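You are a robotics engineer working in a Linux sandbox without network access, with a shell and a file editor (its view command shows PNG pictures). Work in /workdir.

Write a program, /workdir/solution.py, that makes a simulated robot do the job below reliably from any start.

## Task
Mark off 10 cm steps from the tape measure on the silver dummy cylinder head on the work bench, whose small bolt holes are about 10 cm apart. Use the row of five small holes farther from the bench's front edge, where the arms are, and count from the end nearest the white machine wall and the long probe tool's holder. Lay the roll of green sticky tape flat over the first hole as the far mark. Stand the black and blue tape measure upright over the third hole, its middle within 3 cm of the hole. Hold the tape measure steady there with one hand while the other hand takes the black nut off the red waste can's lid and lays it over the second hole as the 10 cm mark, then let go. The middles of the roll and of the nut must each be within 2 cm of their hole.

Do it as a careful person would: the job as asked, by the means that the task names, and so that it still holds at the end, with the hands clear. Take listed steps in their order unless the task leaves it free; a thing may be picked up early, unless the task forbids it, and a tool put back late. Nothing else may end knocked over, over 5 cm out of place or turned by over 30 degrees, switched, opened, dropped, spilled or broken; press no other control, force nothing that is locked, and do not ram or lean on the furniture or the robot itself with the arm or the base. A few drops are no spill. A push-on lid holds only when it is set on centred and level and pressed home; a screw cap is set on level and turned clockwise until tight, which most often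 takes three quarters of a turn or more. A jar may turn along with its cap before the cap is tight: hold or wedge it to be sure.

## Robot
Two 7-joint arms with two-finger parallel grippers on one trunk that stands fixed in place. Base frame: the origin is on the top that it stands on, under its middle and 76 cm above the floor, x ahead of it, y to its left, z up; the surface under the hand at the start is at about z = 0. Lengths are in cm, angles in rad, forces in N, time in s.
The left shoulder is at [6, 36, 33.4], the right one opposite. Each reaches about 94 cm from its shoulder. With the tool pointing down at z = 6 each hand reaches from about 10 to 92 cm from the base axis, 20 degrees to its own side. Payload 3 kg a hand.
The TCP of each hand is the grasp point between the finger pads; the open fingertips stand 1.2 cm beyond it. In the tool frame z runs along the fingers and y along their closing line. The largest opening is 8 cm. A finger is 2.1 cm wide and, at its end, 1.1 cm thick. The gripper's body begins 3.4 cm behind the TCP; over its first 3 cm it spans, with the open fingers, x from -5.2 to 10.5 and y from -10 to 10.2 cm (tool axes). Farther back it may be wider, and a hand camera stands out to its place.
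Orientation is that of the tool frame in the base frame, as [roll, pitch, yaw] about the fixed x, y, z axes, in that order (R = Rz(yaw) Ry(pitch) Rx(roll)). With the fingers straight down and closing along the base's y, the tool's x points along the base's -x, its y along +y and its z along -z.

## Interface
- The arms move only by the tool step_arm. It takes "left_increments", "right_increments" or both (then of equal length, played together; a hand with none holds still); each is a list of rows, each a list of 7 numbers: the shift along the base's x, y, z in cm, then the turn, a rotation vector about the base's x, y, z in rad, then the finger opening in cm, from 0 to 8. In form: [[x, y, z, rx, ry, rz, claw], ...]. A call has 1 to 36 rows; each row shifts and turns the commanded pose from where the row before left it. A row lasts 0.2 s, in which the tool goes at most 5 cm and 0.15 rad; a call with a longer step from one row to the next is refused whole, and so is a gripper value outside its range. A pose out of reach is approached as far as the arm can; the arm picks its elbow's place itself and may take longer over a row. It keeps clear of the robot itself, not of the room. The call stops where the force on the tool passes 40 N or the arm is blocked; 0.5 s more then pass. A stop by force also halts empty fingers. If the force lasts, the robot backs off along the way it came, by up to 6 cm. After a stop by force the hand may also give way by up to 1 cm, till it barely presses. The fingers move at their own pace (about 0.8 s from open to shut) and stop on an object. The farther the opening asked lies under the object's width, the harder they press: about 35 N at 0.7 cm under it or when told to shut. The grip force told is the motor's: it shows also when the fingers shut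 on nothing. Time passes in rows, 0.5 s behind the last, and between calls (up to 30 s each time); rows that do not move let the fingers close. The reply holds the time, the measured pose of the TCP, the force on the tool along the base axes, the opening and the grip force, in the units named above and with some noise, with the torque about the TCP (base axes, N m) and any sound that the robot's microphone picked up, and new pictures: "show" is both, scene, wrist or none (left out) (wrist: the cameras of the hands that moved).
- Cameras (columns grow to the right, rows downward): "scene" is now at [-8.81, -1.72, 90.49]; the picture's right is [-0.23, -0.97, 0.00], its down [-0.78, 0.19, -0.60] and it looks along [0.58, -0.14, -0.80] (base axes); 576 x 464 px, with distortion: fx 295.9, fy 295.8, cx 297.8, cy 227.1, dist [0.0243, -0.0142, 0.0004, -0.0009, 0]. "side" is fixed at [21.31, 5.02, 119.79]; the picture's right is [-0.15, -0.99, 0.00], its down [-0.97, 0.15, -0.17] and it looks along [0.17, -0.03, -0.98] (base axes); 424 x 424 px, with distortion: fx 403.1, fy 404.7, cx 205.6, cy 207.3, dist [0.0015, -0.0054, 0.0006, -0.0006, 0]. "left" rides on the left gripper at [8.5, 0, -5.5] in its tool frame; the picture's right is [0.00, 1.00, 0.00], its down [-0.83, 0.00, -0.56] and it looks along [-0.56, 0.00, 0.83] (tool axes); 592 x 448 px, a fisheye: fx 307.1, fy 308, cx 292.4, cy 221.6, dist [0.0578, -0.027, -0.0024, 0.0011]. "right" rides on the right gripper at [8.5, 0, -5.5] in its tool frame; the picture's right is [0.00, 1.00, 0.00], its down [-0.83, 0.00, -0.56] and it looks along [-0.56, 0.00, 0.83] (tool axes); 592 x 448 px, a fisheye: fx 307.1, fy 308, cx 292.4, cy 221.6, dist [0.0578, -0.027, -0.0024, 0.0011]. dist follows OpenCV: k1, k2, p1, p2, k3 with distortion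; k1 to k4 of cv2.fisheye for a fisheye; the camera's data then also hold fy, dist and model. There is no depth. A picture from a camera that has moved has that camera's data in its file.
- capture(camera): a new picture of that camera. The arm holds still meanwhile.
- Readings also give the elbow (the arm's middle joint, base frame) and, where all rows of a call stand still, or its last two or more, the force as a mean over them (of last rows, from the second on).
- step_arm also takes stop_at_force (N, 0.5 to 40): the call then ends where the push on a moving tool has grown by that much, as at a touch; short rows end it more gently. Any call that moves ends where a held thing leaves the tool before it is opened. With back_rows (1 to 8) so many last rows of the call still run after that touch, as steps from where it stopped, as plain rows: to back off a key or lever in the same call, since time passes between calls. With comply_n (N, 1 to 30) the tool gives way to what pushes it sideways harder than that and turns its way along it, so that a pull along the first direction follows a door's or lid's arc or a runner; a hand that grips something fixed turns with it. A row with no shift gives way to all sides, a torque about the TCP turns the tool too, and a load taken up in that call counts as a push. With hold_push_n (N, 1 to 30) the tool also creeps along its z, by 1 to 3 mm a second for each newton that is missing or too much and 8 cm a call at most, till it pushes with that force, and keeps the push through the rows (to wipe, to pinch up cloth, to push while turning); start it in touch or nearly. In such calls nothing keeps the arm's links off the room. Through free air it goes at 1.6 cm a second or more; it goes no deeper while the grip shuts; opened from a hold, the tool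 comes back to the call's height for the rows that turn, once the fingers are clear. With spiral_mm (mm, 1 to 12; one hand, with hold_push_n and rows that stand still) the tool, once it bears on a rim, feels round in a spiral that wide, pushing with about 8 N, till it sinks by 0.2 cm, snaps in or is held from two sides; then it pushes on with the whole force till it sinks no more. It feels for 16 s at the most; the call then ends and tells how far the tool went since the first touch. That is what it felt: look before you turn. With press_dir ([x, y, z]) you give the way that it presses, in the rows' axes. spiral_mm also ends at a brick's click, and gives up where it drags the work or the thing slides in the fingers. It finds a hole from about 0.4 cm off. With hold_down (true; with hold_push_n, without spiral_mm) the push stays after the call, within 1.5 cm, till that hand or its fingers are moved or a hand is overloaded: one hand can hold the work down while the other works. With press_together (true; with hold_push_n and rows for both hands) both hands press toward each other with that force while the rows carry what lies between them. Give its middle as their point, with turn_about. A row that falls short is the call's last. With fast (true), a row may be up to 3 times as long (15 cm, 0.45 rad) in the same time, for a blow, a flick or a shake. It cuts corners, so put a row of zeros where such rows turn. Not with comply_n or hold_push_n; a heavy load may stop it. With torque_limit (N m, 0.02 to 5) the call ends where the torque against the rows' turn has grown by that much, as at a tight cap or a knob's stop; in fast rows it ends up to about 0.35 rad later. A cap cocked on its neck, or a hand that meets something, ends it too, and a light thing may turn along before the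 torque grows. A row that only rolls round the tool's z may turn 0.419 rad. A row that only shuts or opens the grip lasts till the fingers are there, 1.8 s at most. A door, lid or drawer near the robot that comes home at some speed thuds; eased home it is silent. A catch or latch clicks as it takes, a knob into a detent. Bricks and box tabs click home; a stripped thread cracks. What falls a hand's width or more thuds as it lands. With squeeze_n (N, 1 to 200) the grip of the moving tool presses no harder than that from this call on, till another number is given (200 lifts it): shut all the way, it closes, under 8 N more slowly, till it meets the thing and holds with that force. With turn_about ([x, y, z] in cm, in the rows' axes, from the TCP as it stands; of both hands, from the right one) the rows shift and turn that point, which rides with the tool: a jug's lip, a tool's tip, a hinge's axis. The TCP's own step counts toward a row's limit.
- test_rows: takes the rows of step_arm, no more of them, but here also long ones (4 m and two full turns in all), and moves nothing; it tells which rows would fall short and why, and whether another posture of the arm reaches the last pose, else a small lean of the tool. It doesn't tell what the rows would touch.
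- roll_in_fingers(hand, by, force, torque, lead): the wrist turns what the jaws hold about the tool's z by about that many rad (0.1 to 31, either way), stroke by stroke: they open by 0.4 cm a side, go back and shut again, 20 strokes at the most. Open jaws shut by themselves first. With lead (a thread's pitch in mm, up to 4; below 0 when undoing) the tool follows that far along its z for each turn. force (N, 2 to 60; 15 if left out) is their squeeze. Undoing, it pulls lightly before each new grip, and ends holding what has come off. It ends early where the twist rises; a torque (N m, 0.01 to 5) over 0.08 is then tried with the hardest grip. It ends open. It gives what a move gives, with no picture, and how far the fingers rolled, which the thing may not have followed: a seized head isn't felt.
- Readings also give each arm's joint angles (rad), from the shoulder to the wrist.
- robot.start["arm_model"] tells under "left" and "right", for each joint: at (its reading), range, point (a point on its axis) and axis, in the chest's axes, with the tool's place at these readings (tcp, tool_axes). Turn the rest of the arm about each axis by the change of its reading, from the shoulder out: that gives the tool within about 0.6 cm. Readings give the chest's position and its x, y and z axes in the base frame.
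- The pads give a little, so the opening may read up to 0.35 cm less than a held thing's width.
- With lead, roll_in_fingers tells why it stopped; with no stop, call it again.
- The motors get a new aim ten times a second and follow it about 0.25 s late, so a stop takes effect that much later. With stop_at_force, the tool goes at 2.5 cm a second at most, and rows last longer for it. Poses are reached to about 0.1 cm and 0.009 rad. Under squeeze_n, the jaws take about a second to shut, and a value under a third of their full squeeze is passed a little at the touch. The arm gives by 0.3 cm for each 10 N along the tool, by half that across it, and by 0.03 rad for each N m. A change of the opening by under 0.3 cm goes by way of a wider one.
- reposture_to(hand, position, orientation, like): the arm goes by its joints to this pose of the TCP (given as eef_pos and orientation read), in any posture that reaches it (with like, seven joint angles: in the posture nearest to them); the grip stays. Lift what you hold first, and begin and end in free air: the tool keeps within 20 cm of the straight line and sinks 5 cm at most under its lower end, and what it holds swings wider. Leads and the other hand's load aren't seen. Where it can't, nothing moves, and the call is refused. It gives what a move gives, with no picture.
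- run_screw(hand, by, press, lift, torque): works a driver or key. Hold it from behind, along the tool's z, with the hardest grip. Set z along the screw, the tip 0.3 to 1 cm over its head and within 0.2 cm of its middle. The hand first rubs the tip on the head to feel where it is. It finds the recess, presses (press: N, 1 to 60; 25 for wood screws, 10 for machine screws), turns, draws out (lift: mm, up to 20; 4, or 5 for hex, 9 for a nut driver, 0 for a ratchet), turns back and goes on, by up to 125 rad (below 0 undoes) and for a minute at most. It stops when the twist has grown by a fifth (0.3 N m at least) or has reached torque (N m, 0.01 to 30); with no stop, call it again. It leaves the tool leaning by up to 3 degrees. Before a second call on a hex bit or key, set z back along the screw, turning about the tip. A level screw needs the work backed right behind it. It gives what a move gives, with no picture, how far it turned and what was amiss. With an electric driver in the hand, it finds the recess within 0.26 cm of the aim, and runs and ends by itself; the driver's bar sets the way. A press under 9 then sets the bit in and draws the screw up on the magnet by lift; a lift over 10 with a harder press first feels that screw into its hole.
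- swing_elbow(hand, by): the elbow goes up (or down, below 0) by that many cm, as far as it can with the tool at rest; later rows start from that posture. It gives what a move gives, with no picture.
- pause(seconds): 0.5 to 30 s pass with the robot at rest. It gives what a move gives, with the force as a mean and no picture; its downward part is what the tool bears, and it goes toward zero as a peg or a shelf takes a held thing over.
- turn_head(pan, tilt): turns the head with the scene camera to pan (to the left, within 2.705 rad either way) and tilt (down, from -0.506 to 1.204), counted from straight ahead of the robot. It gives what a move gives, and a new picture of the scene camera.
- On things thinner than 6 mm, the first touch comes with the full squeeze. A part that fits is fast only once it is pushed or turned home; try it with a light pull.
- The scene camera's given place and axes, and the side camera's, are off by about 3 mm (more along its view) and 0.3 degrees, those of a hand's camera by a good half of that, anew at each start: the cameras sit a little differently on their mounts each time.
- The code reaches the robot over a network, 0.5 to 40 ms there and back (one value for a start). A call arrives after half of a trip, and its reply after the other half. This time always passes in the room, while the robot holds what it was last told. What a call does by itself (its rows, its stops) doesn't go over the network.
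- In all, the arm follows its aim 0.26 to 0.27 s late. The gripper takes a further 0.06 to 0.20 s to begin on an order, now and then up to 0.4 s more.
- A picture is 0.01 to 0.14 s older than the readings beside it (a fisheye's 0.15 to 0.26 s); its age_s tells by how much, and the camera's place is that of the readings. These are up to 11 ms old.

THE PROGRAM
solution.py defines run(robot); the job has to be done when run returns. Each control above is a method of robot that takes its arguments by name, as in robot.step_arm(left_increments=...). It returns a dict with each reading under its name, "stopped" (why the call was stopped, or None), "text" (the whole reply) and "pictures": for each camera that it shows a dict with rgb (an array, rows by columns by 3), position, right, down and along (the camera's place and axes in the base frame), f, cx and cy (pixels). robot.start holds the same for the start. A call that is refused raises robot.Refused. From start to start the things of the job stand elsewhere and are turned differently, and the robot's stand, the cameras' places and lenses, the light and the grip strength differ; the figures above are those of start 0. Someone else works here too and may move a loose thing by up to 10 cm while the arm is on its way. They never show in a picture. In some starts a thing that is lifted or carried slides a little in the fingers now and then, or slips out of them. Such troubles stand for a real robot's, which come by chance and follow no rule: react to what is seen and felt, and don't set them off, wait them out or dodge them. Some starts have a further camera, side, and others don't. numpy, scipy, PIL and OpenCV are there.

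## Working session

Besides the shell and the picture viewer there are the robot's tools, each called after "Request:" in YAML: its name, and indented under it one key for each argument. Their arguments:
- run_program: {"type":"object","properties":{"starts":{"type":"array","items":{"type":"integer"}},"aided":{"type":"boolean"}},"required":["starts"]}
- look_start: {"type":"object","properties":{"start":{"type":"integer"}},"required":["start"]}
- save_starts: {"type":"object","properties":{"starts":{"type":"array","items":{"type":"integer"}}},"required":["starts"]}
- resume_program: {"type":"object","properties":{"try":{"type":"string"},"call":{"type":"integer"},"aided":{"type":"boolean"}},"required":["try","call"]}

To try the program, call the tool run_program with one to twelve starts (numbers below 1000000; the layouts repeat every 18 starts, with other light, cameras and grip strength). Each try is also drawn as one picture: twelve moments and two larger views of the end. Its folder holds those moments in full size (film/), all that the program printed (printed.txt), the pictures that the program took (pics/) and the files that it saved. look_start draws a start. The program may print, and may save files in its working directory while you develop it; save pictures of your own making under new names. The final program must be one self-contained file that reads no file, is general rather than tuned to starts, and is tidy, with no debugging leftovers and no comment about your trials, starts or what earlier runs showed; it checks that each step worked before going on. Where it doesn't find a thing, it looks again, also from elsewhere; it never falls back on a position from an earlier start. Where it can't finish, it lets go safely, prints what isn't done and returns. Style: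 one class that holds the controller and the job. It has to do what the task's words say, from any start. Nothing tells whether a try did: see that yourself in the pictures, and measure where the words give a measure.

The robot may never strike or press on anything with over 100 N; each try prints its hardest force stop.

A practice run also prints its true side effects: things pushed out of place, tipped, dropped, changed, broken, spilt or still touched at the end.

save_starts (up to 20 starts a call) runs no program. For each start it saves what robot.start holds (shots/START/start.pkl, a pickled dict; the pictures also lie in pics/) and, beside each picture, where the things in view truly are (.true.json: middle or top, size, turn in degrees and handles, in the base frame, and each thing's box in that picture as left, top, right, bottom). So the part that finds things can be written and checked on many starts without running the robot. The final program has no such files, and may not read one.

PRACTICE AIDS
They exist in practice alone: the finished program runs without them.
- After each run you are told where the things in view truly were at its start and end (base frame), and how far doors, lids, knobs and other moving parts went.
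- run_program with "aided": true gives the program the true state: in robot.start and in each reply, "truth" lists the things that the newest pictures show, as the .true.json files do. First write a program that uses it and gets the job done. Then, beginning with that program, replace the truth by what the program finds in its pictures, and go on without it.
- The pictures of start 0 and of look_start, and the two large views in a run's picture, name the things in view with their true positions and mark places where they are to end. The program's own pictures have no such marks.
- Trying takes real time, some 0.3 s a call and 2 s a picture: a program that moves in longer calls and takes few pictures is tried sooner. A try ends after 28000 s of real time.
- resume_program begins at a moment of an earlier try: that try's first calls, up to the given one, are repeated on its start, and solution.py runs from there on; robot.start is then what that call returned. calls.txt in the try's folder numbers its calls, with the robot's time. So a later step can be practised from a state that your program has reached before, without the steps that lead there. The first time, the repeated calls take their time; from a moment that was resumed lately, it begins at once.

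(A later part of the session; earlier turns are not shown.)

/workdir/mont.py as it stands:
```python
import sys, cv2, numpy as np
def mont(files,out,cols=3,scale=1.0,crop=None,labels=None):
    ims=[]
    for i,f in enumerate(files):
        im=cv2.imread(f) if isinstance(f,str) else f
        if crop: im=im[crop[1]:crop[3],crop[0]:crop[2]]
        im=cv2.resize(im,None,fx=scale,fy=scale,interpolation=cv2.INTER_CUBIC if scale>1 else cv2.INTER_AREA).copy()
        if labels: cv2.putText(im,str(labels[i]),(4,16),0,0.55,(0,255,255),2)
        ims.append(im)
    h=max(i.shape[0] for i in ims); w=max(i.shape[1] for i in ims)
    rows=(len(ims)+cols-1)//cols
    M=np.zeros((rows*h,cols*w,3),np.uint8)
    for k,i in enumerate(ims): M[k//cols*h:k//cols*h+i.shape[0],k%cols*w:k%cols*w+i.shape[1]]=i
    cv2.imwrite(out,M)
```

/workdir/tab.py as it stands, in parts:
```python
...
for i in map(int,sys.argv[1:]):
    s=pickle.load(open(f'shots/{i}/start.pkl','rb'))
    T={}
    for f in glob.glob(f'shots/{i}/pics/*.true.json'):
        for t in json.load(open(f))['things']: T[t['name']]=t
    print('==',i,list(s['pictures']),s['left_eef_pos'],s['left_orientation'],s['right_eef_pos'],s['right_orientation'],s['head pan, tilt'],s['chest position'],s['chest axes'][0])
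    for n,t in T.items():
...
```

View /workdir/v/a.png

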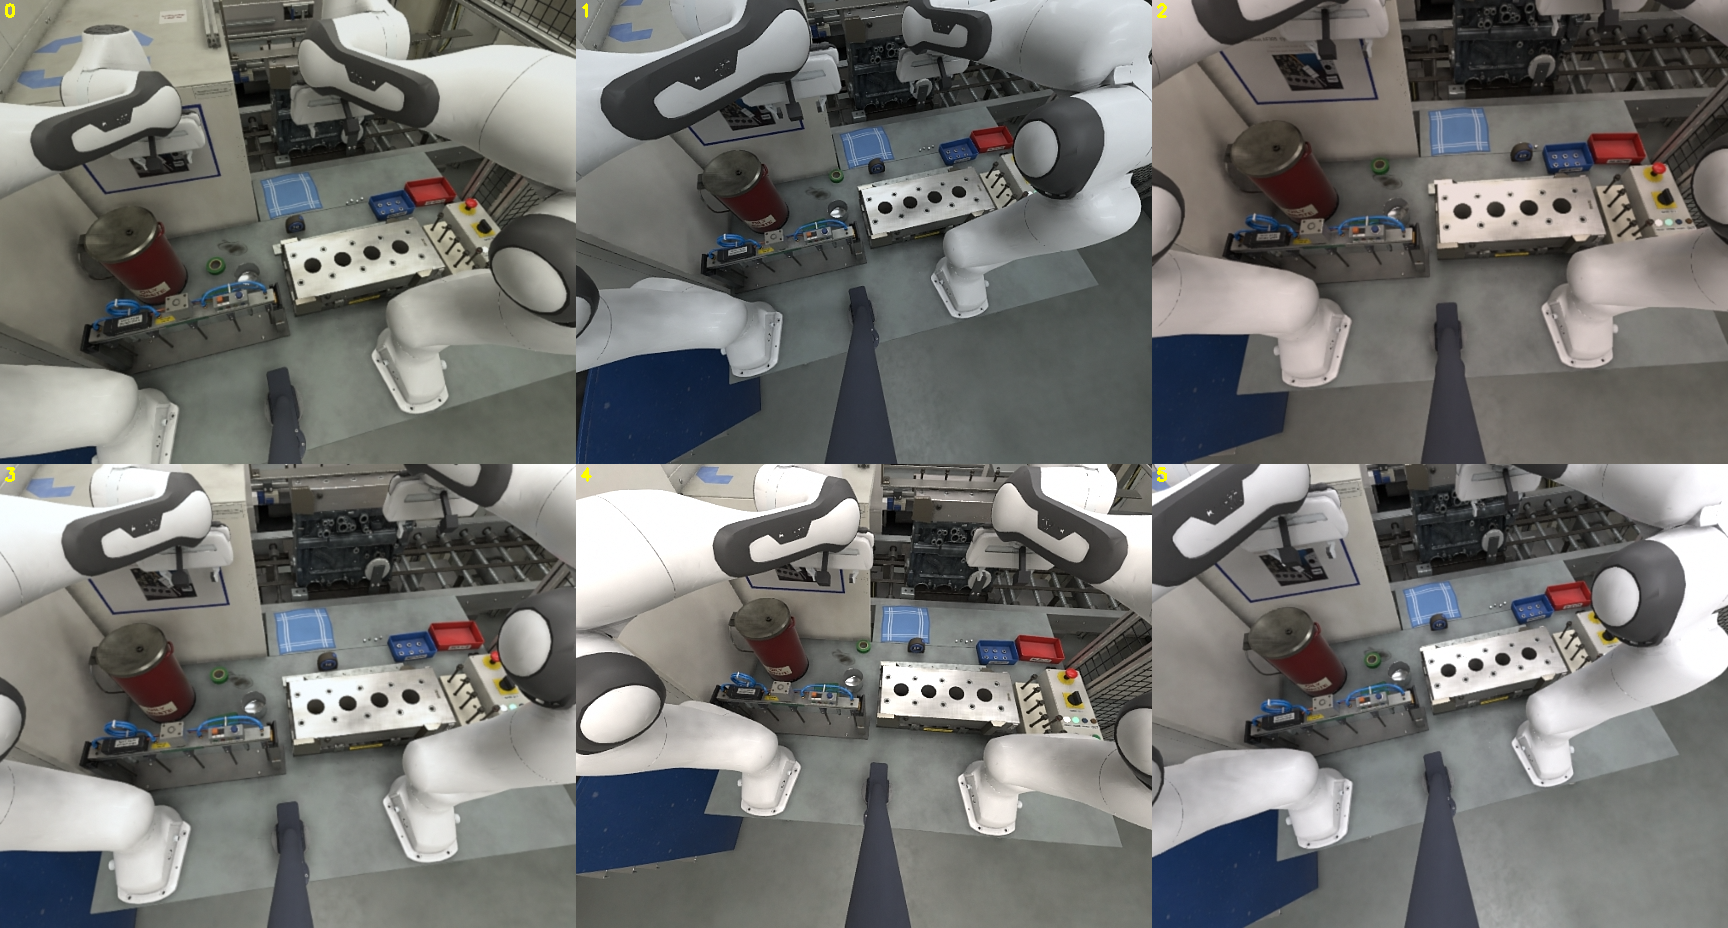

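View /workdir/v/b.png

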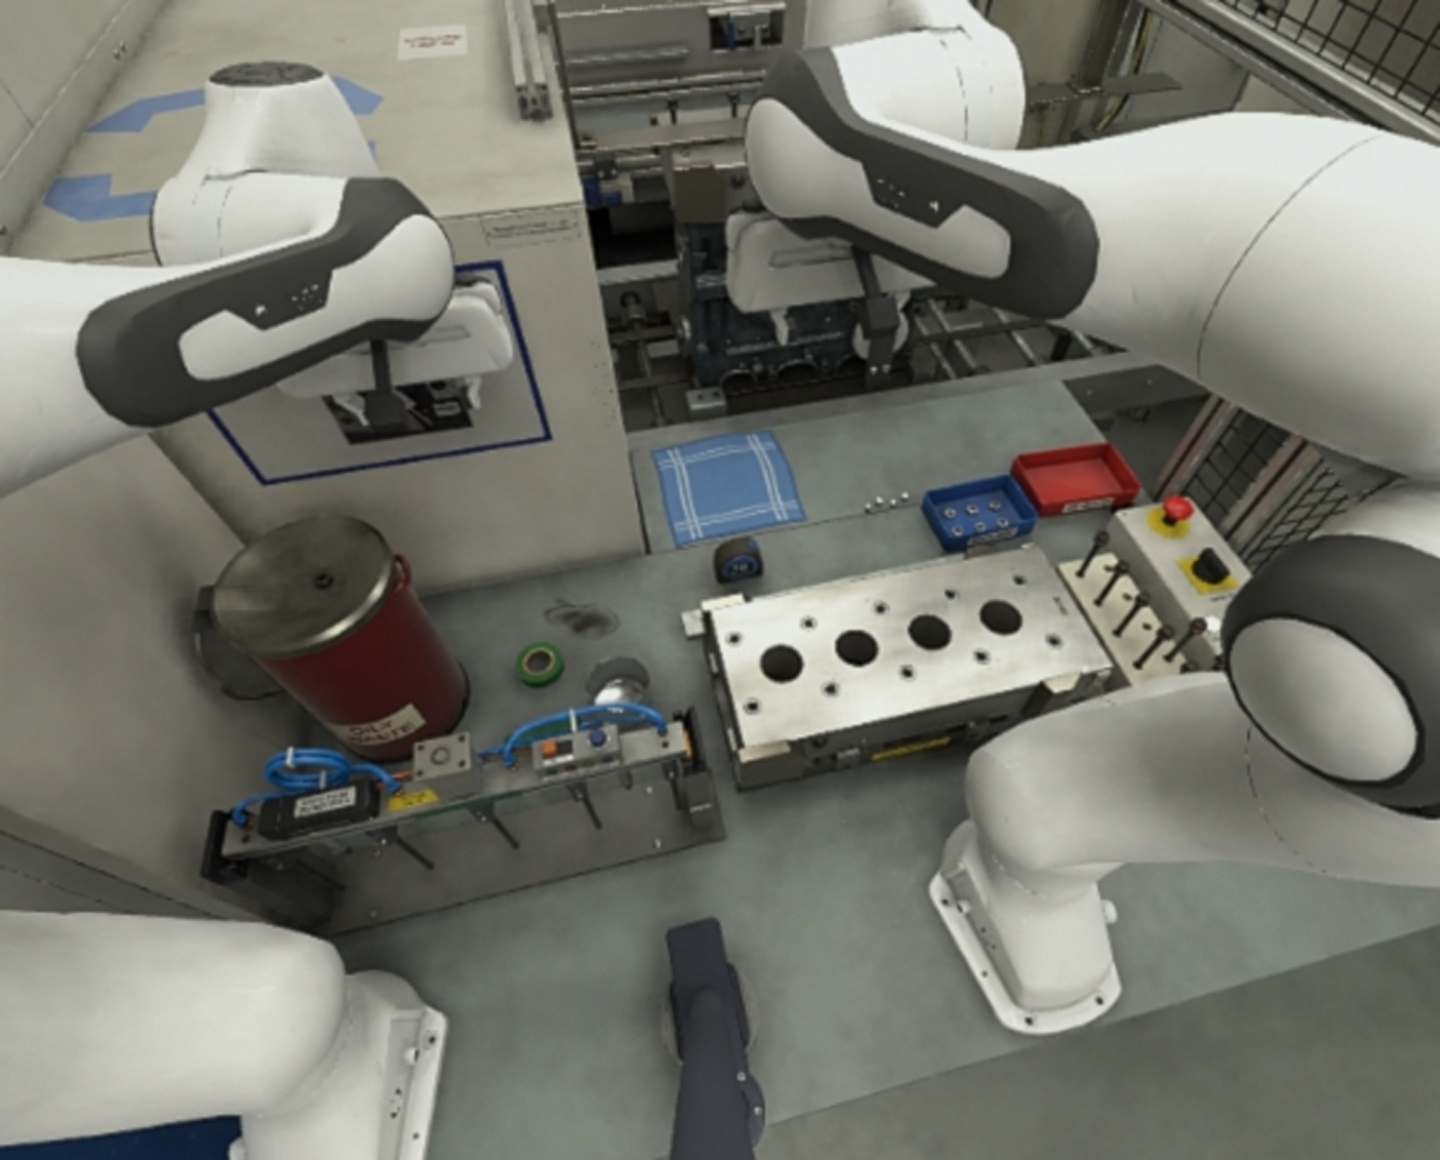

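```bash
cd /workdir; python3 -c "
from mont import *
mont([f'shots/{i}/pics/000_scene.png' for i in range(6,18)],'v/a.png',4,0.85,labels=range(6,18))
mont([f'shots/{i}/pics/000_{c}.png' for i in (1,2,7) for c in ('left','right')],'v/b.png',2,1.2,labels=[1,1,2,2,7,7])
"
```

```text
(no output)
```

View /workdir/v/a.png

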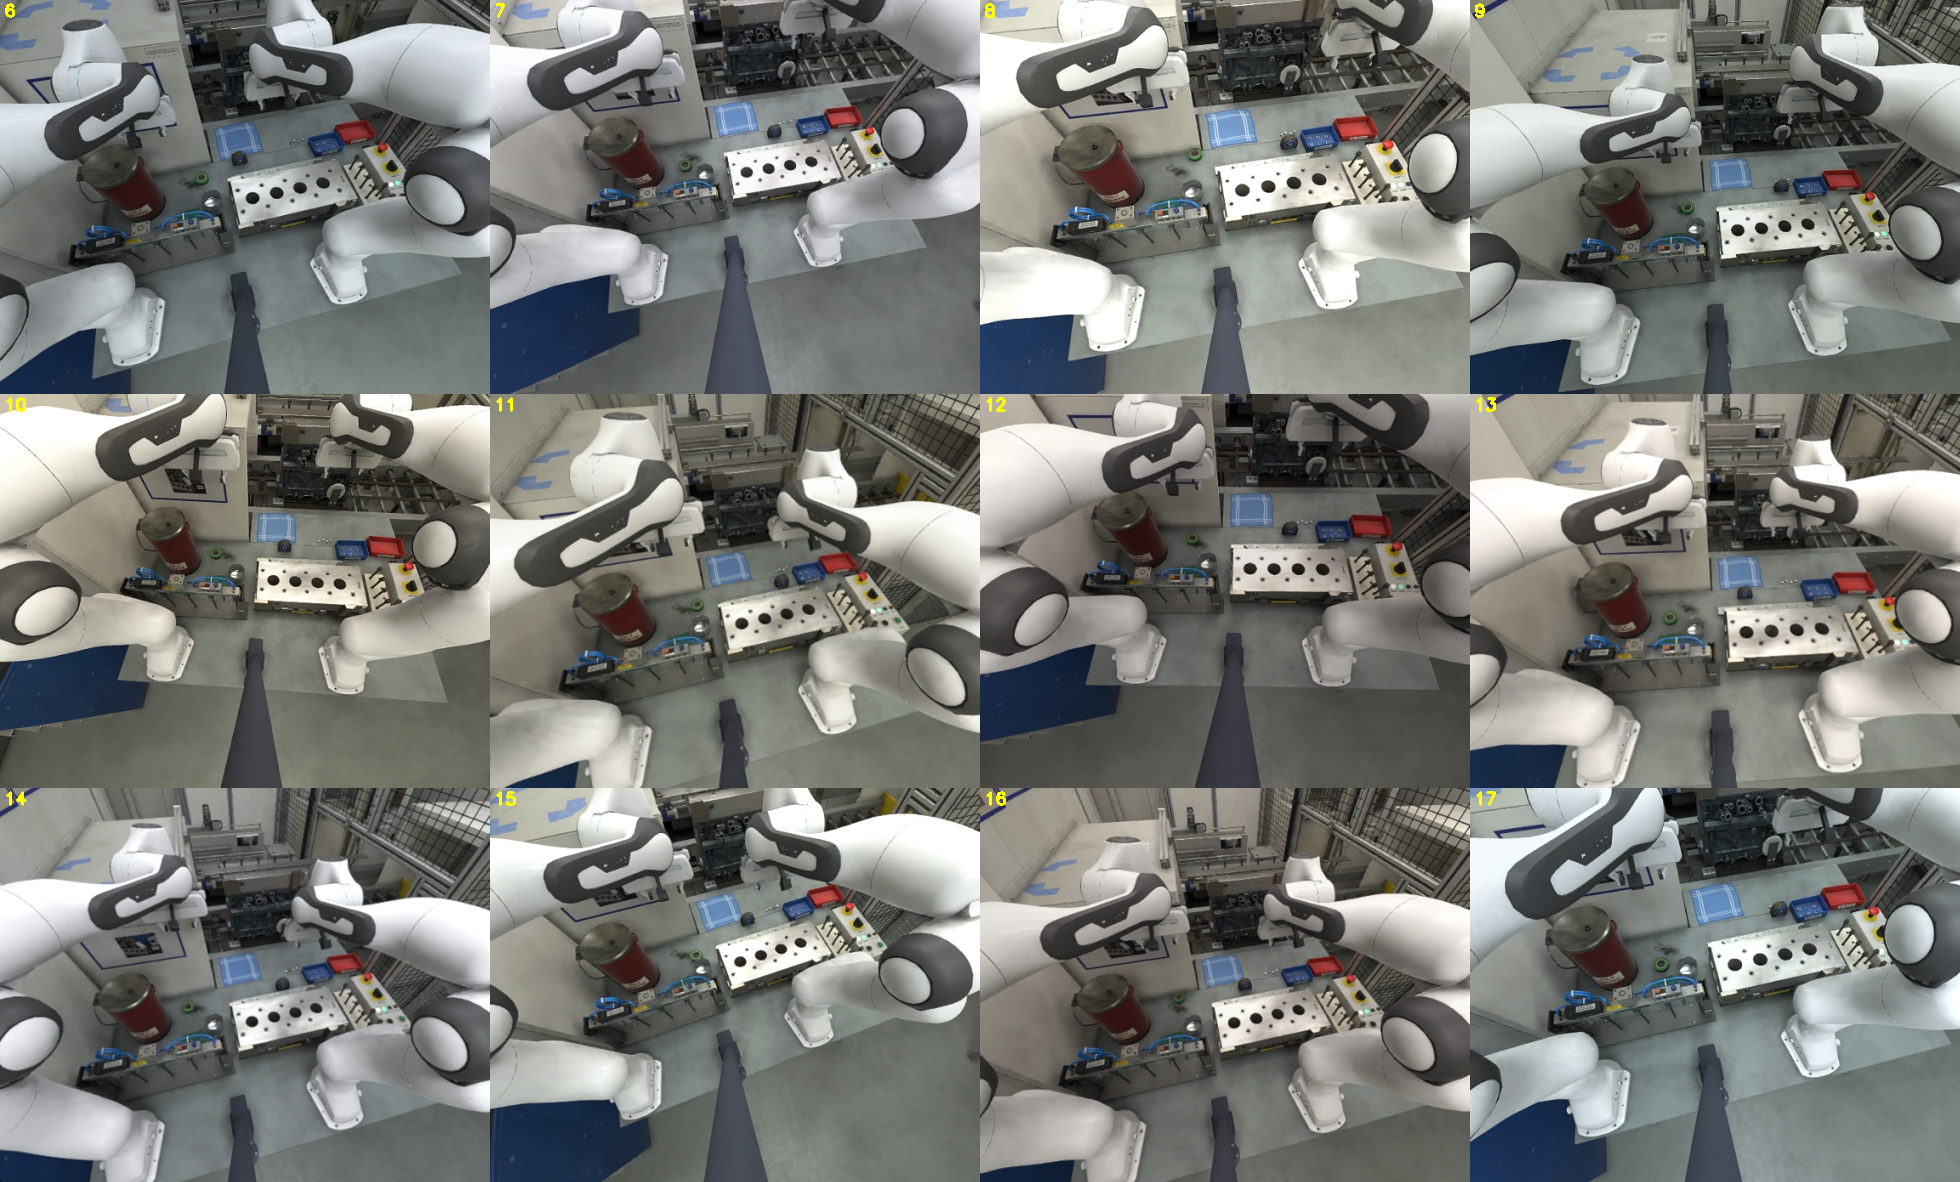

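View /workdir/v/b.png

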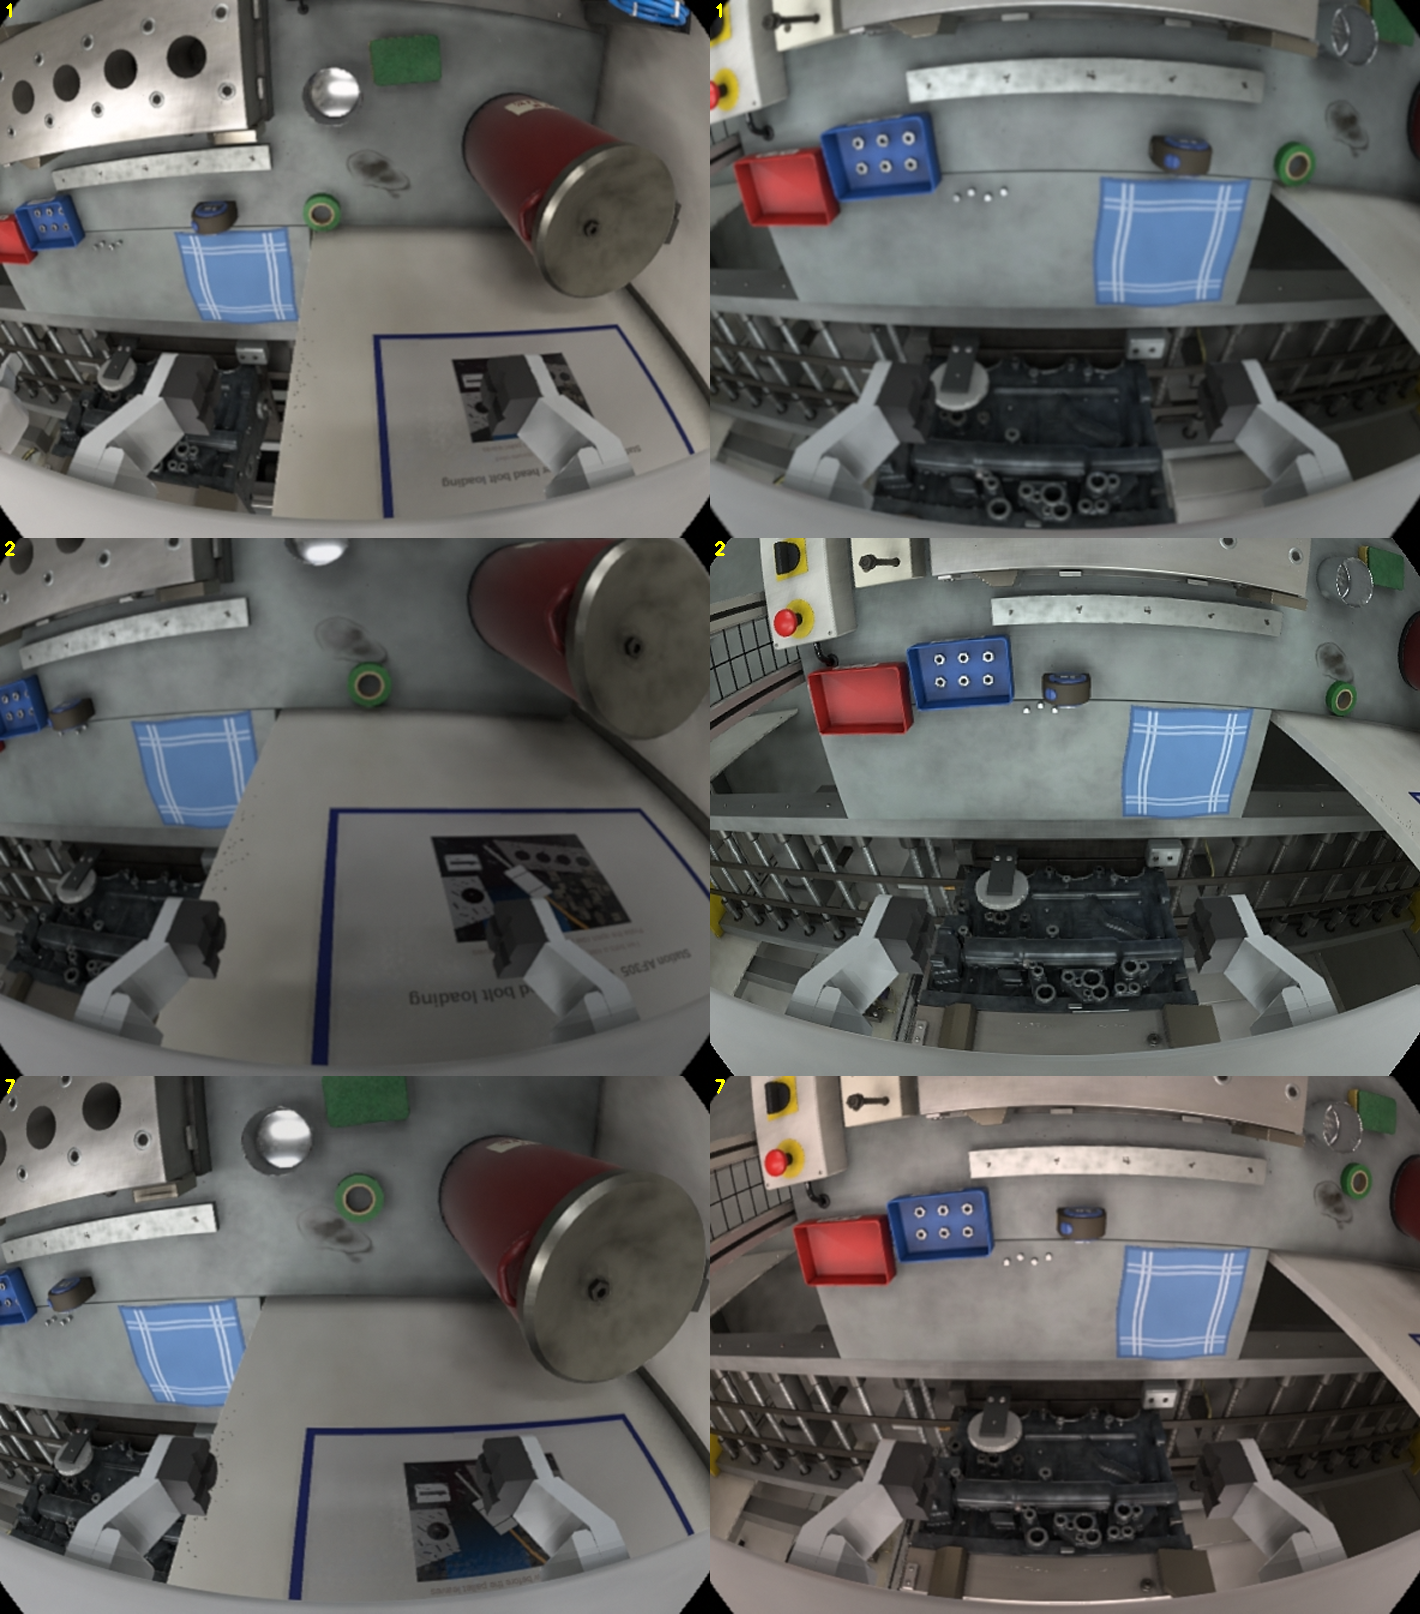

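```bash
cd /workdir; cat > cam.py <<'E'
import numpy as np, cv2, pickle, json, glob
class View:
    def __init__(s,p):
        s.rgb=p.get('rgb'); s.pos=np.array(p['position'],float)
        s.R=np.array([p['right'],p['down'],p['along']],float)
        s.fx=p['f']; s.fy=p.get('fy',p['f']); s.cx=p['cx']; s.cy=p['cy']
        s.d=np.array(p.get('dist',[0]*5),float); s.fish=p.get('model')=='fisheye'
        s.K=np.array([[s.fx,0,s.cx],[0,s.fy,s.cy],[0,0,1]])
    def proj(s,P):
        P=np.asarray(P,float); c=(P-s.pos)@s.R.T
        x,y,z=c[...,0],c[...,1],c[...,2]
        if s.fish:
            r=np.hypot(x,y)+1e-9; t=np.arctan2(r,z); k=s.d
            td=t*(1+k[0]*t**2+k[1]*t**4+k[2]*t**6+k[3]*t**8)
            u,v=x/r*td,y/r*td
        else:
            a,b=x/z,y/z; r2=a*a+b*b; k1,k2,p1,p2,k3=s.d
            g=1+k1*r2+k2*r2**2+k3*r2**3
            u=a*g+2*p1*a*b+p2*(r2+2*a*a); v=b*g+p1*(r2+2*b*b)+2*p2*a*b
        return np.stack([u*s.fx+s.cx,v*s.fy+s.cy],-1)
    def ray(s,uv):
        uv=np.asarray(uv,float).reshape(-1,1,2)
        n=(cv2.fisheye.undistortPoints(uv,s.K,s.d) if s.fish else cv2.undistortPoints(uv,s.K,s.d)).reshape(-1,2)
        d=np.c_[n,np.ones(len(n))]@s.R
        return d/np.linalg.norm(d,axis=1,keepdims=True)
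    def on(s,uv,val,ax=2):
        d=s.ray(uv); return s.pos+d*((val-s.pos[ax])/d[:,ax])[:,None]
    def ortho(s,x0,x1,y0,y1,z,res):
        # rows: x from x1 down to x0; columns: y from y1 down to y0
        X,Y=np.meshgrid(np.arange(x1,x0,-res),np.arange(y1,y0,-res),indexing='ij')
        uv=s.proj(np.stack([X,Y,np.full_like(X,z)],-1)).astype(np.float32)
        return cv2.remap(s.rgb,uv[...,0],uv[...,1],cv2.INTER_CUBIC)
def load(i):
    s=pickle.load(open(f'shots/{i}/start.pkl','rb'))
    T={}
    for f in glob.glob(f'shots/{i}/pics/*.true.json'):
        for t in json.load(open(f))['things']: T[t['name']]=t
    return s,{k:View(p) for k,p in s['pictures'].items()},T
def loadpic(png):
    p=json.load(open(png[:-4]+'.json')); p['rgb']=cv2.imread(png)[...,::-1].copy(); return View(p)
def grid(im,x1,y1,res,step=10):
    im=im.copy()
    for x in range(-100,150,step):
        r=int(round((x1-x)/res))
        if 0<=r<im.shape[0]: im[r,::3]=(255,255,0); cv2.putText(im,str(x),(2,r-2),0,0.45,(255,255,0),1)
    for y in range(-100,100,step):
        c=int(round((y1-y)/res))
        if 0<=c<im.shape[1]: im[::3,c]=(255,255,0); cv2.putText(im,str(y),(c+2,12),0,0.45,(255,255,0),1)
    return im
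E
python3 -c "
from cam import *; from mont import *
s,V,T=load(1)
a=grid(V['left'].ortho(10,85,-70,55,0,0.1),85,55,0.1)
s,V,T=load(0)
b=grid(V['scene'].ortho(10,85,-70,55,0,0.1),85,55,0.1)
mont([a[...,::-1],b[...,::-1]],'v/a.png',1)
"
```

```text
(no output)
```

View /workdir/v/a.png

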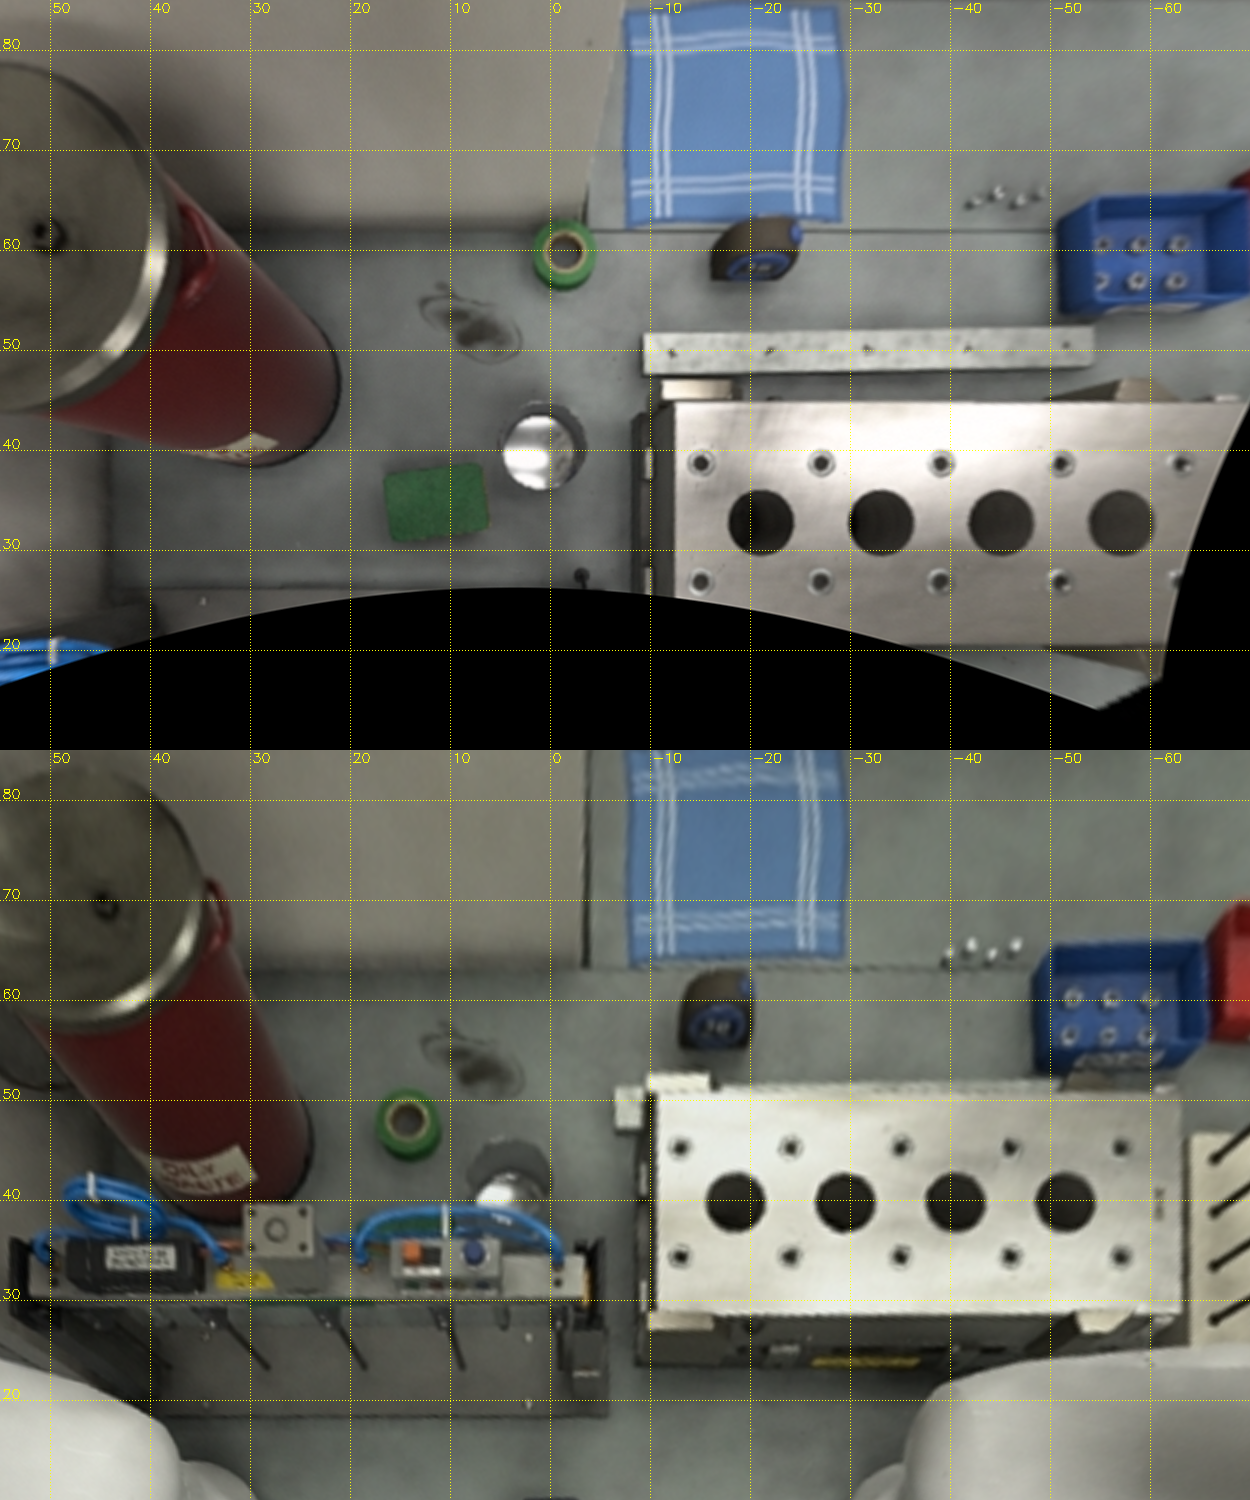

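```bash
cd /workdir; cat > base.py <<'E'
import numpy as np, cv2, pickle
from scipy.spatial.transform import Rotation as Rot
DOWN=np.diag([-1.,1.,-1.])
def ori(yaw=0,lean=0,side=0):
    # yaw about base z; lean>0: the fingers point away from the camera side
    return Rot.from_euler('z',yaw,degrees=True).as_matrix()@Rot.from_euler('x',side,degrees=True).as_matrix()@Rot.from_euler('y',-lean,degrees=True).as_matrix()@DOWN
class B:
    def __init__(s,robot):
        s.r=robot; s.st=dict(robot.start); s.claw={'left':8,'right':8}; s.log=[]
    def upd(s,o):
        s.st.update(o); 
        if o.get('stopped'): print('STOP',o['stopped'])
        return o
    def pos(s,h): return np.array(s.st[h+'_eef_pos'])
    def R(s,h): return Rot.from_euler('xyz',s.st[h+'_orientation']).as_matrix()
    def rows(s,h,p,R,step=4,claw=None):
        if claw is not None: s.claw[h]=claw
        d=np.array(p,float)-s.pos(h); w=Rot.from_matrix((s.R(h) if R is None else R)@s.R(h).T).as_rotvec()
        n=int(max(1,np.ceil(np.linalg.norm(d)/step),np.ceil(np.linalg.norm(w)/0.13)))
        return [[*map(float,d/n),*map(float,w/n),s.claw[h]]]*n
    def go(s,h,p,R=None,step=4,claw=None,**k):
        rows=s.rows(h,p,R,step,claw)
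        for i in range(0,len(rows),36):
            o=s.upd(s.r.step_arm(**{h+'_increments':rows[i:i+36]},**k))
        print(h,'->',np.round(p,1),'at',s.pos(h),'F',s.st[h+'_ft_force'],'q',s.st[h+'_joint angles'],'elb',s.st[h+'_elbow'],'w',s.st[h+'_gripper_width'],'t',s.st['t'])
        return o
    def cap(s,c):
        o=s.r.capture(camera=c); s.upd(o); return o
E
cat base.py > solution.py; cat >> solution.py <<'E'
def run(robot):
    b=B(robot)
    b.go('left',[42,14,42],ori())
    o=b.cap('left'); print(o.keys()); print(o['text'])
    # right camera looks along +y at the left hand
    Rr=ori(90,56)
    b.go('right',[42,-25,48],ori(45,20))
    b.go('right',[42,-14,45],Rr)
    b.cap('right')
    b.go('left',[42,14,42],ori(),claw=0)
    b.cap('right')
    b.go('left',[42,14,42],ori(-90),claw=8)
    b.cap('right')
    b.go('left',[42,14,42],ori(),claw=8)
    b.go('right',[42,-25,40],ori(45,20))
    b.go('right',[40,-22,22],ori(0,0))
    b.cap('right')
    b.go('right',[54,-16,20],ori(0,0))
    b.cap('right')
    b.go('right',[56,-16,16],ori(90,0))
    b.cap('right')
    b.go('left',[46,31.4,36],ori())
    b.cap('left')
    b.go('left',[46,31.4,31],ori())
    b.cap('left')
    b.go('left',[46,31.4,40],ori())
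    b.go('left',[46,10,40],ori())
    b.go('left',[46,10,14],ori())
    b.cap('left')
    b.cap('scene')
    print(robot.test_rows(left_increments=[[0,0,-10,0,0,0,8],[80,0,0,0,0,0,8]]))
E
```

```text
(no output)
```

Request:
run_program:
  starts: [0]

```text
start 0: the program ran to its end; ended at 29 s after 27 calls; force stops 0; side effects: none; picture: runs/002_start0/film.png
truly, at the start (base frame, cm): insulating tape middle [46.1, 14.3, 1.0], turned -45.0 degrees; dummy head on the bench middle [33.0, -31.7, 8.3], turned -90.0 degrees; tape measure middle [55.8, -15.9, 3.3], turned -90.0 degrees; black nut middle [46.1, 31.4, 26.4], turned -65.0 degrees; waste can lid middle [45.0, 32.7, 27.5], turned to -0.0 degrees (shut 0.0, open 98.0); red waste can middle [45.0, 33.2, 13.7], turned -90.0 degrees; probe tool slide switch middle [21.8, 9.7, 25.6], slid to 0.0 (shut 0.0, open 1.2); probe tool zero button middle [21.8, 5.3, 25.6], slid to -0.0 (shut 0.0, open 0.4); multi-probe tool middle [23.1, 18.5, 21.4], turned -90.0 degrees; right seat foot middle [22.0, 4.1, 13.0], slid to -0.0 (shut 0.0, open 0.3); steel oil pot middle [38.0, 4.0, 3.0], turned -90.0 degrees
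truly, at the end (base frame, cm): insulating tape middle [46.1, 14.3, 1.0], turned -45.0 degrees; dummy head on the bench middle [33.0, -31.7, 8.3], turned -90.0 degrees; tape measure middle [55.8, -15.9, 3.3], turned -90.0 degrees; black nut middle [46.1, 31.4, 26.4], turned -65.0 degrees; steel oil pot middle [38.0, 4.0, 3.0], turned -90.0 degrees; sponge middle [33.0, 14.0, 1.6]; setting bar middle [48.0, -28.0, 0.8], turned -89.0 degrees; blue rag middle [74.2, -18.2, 0.1]; red waste can middle [45.0, 33.2, 13.7], turned -90.0 degrees; fourth probe middle [22.0, 8.9, 8.5], slid to -0.0 (shut 0.0, open 1.4); right seat foot middle [22.0, 4.1, 13.0], slid to -0.0 (shut 0.0, open 0.3); third probe middle [22.0, 18.5, 8.5], slid to -0.0 (shut 0.0, open 1.4); waste can lid middle [45.0, 32.7, 27.5], turned to -0.0 degrees (shut 0.0, open 98.0); multi-probe tool middle [23.1, 18.5, 21.4], turned -90.0 degrees; probe tool slide switch middle [21.8, 9.7, 25.6], slid to 0.0 (shut 0.0, open 1.2); fifth probe middle [22.0, -0.7, 8.5], slid to -0.0 (shut 0.0, open 1.4)
truly, parts that move: waste can lid turns from 0 (shut) to 98 (open) degrees: -0 at the start, -0 to -0 on the way, -0 at the end; probe tool slide switch slides from 0 (shut) to 12 (open) mm: 0 at the start, 0 to 0 on the way, 0 at the end; probe tool zero button slides from 0 (shut) to 4 (open) mm: -0 at the start, -0 to -0 on the way, -0 at the end; right seat foot slides from 0 (shut) to 3 (open) mm: -0 at the start, -0 to -0 on the way, -0 at the end; third probe slides from 0 (shut) to 14 (open) mm: -0 at the start, -0 to -0 on the way, -0 at the end; fourth probe slides from 0 (shut) to 14 (open) mm: -0 at the start, -0 to -0 on the way, -0 at the end; second probe slides from 0 (shut) to 14 (open) mm: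 -0 at the start, -0 to -0 on the way, -0 at the end; fifth probe slides from 0 (shut) to 14 (open) mm: -0 at the start, -0 to -0 on the way, -0 at the end
 F [0.4, -0.4, -0.6] q [0.309, -0.77, -0.07, 2.471, 0.138, 1.141, -0.579] elb [-9.11, -41.63, 62.03] w 8.0 t 3.2
right -> [ 42 -14  45] at [ 42.04 -14.08  44.9 ] F [0.3, -0.9, 0.2] q [0.923, -0.735, -0.564, 2.583, 0.686, 0.881, -1.527] elb [-0.1, -51.42, 61.41] w 8.0 t 5.3
left -> [42 14 42] at [42.04 13.97 42.02] F [-0.5, 0.5, 0.7] q [0.349, -0.438, 0.169, 2.286, 0.075, 1.29, 0.482] elb [-0.06, 36.95, 65.41] w 0.0 t 6.9
left -> [42 14 42] at [42.06 14.03 42.07] F [-0.7, 0.8, -0.3] q [0.604, -0.433, -0.047, 2.285, -0.021, 1.29, -1.009] elb [1.59, 39.58, 65.68] w 8.01 t 10.0
left -> [42 14 42] at [42.06 14.01 41.89] F [-0.1, 0.5, 0.3] q [0.326, -0.44, 0.188, 2.288, 0.084, 1.288, 0.482] elb [-0.46, 36.65, 65.08] w 8.01 t 13.2
right -> [ 42 -25  40] at [ 42.   -25.    40.04] F [0.3, -0.4, -0.2] q [0.283, -0.763, -0.047, 2.67, 0.175, 0.939, -0.621] elb [-9.21, -40.82, 61.9] w 8.0 t 15.3
right -> [ 40 -22  22] at [ 39.9  -21.97  22.03] F [-0.3, 0.3, 0.3] q [0.091, -0.394, 0.325, 2.786, 0.192, 0.738, 0.248] elb [0.66, -33.74, 65.51] w 8.0 t 17.4
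right -> [ 54 -16  20] at [ 53.93 -15.79  19.92] F [0.1, -0.1, -0.6] q [0.028, 0.117, 0.372, 2.306, -0.068, 0.731, 0.447] elb [17.42, -32.7, 63.92] w 8.0 t 18.8
right -> [ 56 -16  16] at [ 56.13 -16.28  16.07] F [0.4, -0.3, -0.2] q [-0.113, 0.262, 0.483, 2.255, -0.187, 0.668, -1.07] elb [21.78, -34.1, 62.12] w 8.0 t 21.9
left -> [46.  31.4 36. ] at [45.96 31.36 35.92] F [0.0, -0.2, -0.3] q [0.202, -0.468, -0.079, 2.471, -0.04, 1.138, 0.15] elb [-0.38, 37.97, 65.27] w 8.01 t 23.5
left -> [46.  31.4 31. ] at [46.06 31.43 31.14] F [0.3, -0.1, 0.4] q [0.197, -0.417, -0.079, 2.557, -0.042, 1.002, 0.15] elb [0.9, 37.99, 65.75] w 8.01 t 24.4
left -> [46.  31.4 40. ] at [45.94 31.41 40.  ] F [0.6, 0.0, 0.7] q [0.195, -0.494, -0.07, 2.389, -0.031, 1.243, 0.145] elb [-1.55, 38.03, 65.13] w 8.01 t 25.6
left -> [46 10 40] at [45.98  9.91 39.98] F [0.3, 0.5, 0.6] q [0.339, -0.262, 0.218, 2.173, 0.059, 1.223, 0.525] elb [5.0, 34.48, 65.83] w 8.01 t 27.5
left -> [46 10 14] at [46.04  9.99 14.05] F [-0.3, 0.0, 0.0] q [0.332, 0.136, 0.237, 2.478, -0.065, 0.531, 0.627] elb [17.07, 30.0, 63.6] w 8.01 t 29.4
{'stopped': None, 'text': 'left hand would fall short: row 2 (row 2: the arm is stretched; short by 44.1 cm and 0.0 rad; no clear posture reaches the last pose from here)', 'left hand would fall short': 'row 2 (row 2: the arm is stretched; short by 44.1 cm and 0.0 rad; no clear posture reaches the last pose from here)', 'pictures': {}}
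```

```bash
cd /workdir; ls runs/002_start0 runs/002_start0/pics; head -c 1500 runs/002_start0/printed.txt; cat runs/002_start0/calls.txt | head -8; python3 -c "
from mont import *; import glob
f=sorted(glob.glob('runs/002_start0/pics/*.png')); f=[x for x in f if '000_' not in x]
mont(f,'v/a.png',3,1,labels=[x.split('/')[-1] for x in f])"
```

```text
runs/002_start0:
calls.txt
film
film.png
pics
printed.txt
solution.py

runs/002_start0/pics:
000_left.json
000_left.png
000_right.json
000_right.png
000_scene.json
000_scene.png
000_side.json
000_side.png
002_left.json
002_left.png
006_right.json
006_right.png
008_right.json
008_right.png
010_right.json
010_right.png
015_right.json
015_right.png
018_right.json
018_right.png
020_right.json
020_right.png
022_left.json
022_left.png
025_left.json
025_left.png
029_left.json
029_left.png
030_scene.json
030_scene.png
left -> [42 14 42] at [41.96 13.99 41.97] F [-0.8, 0.6, 0.6] q [0.351, -0.443, 0.169, 2.292, 0.073, 1.285, 0.485] elb [-0.17, 36.87, 65.3] w 7.98 t 1.2
dict_keys(['stopped', 'text', 'taken', 'pictures'])
taken
right -> [ 42 -25  48] at [ 41.98 -25.    48.  ] F [0.4, -0.4, -0.6] q [0.309, -0.77, -0.07, 2.471, 0.138, 1.141, -0.579] elb [-9.11, -41.63, 62.03] w 8.0 t 3.2
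right -> [ 42 -14  45] at [ 42.04 -14.08  44.9 ] F [0.3, -0.9, 0.2] q [0.923, -0.735, -0.564, 2.583, 0.686, 0.881, -1.527] elb [-0.1, -51.42, 61.41] w 8.0 t 5.3
left -> [42 14 42] at [42.04 13.97 42.02] F [-0.5, 0.5, 0.7] q [0.349, -0.438, 0.169, 2.286, 0.075, 1.29, 0.482] elb [-0.06, 36.95, 65.41] w 0.0 t 6.9
left -> [42 14 42] at [42.06 14.03 42.07] F [-0.7, 0.8, -0.3] q [0.604, -0.433, -0.047, 2.285, -0.021, 1.29, -1.009] elb [1.59, 39.58, 65.68] w 8.01 t 10.0
left -> [42 14 42] at [42.06 14.01 41.89] F [-0.1, 0.5, 0.3] q [0.326, -0.44, 0.188, 2.288, 0.084, 1.288, 0.482] elb [-0.46, 36.65, 65.08] w 8.01 t 13.2
right -> [ 42 -25  40] at [ 42.   -25.    40.04] F [0.3, -0.4, -0.2] q [0.283, -0.763, -0.047, 2.67, 0.175, 0.939, -0.621] elb [-9.21, -40.82, 61.9] w 8.0 t 15.3
right -> [ 40 -22  22] at [ 39.9  -21.97  22.03] F [-0.3, 0.3, 0.3] q [0.091, -0.394, 0.325, 2.786, 0.192, 0.738, 0.248] elb [0.66, -33.74, 65.51] w 8.0 t 17.4
right -> [ 54 -16  20] at [ 53.93 -15.79  19.92] F [0.1, -0.1, -0.6] q [0.028, 0.117, 0.372, 2.306, -0.068, 0.731, 0.447] elb [17.42, -32.7, 63.92] w 8.0 t 18.8
right -> [ 56 -16  16] at1 1.2 s step_arm
2 1.2 s capture
3 3.2 s step_arm
4 5.3 s step_arm
5 5.3 s capture
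6 6.9 s step_arm
7 6.9 s capture
8 10.0 s step_arm
```

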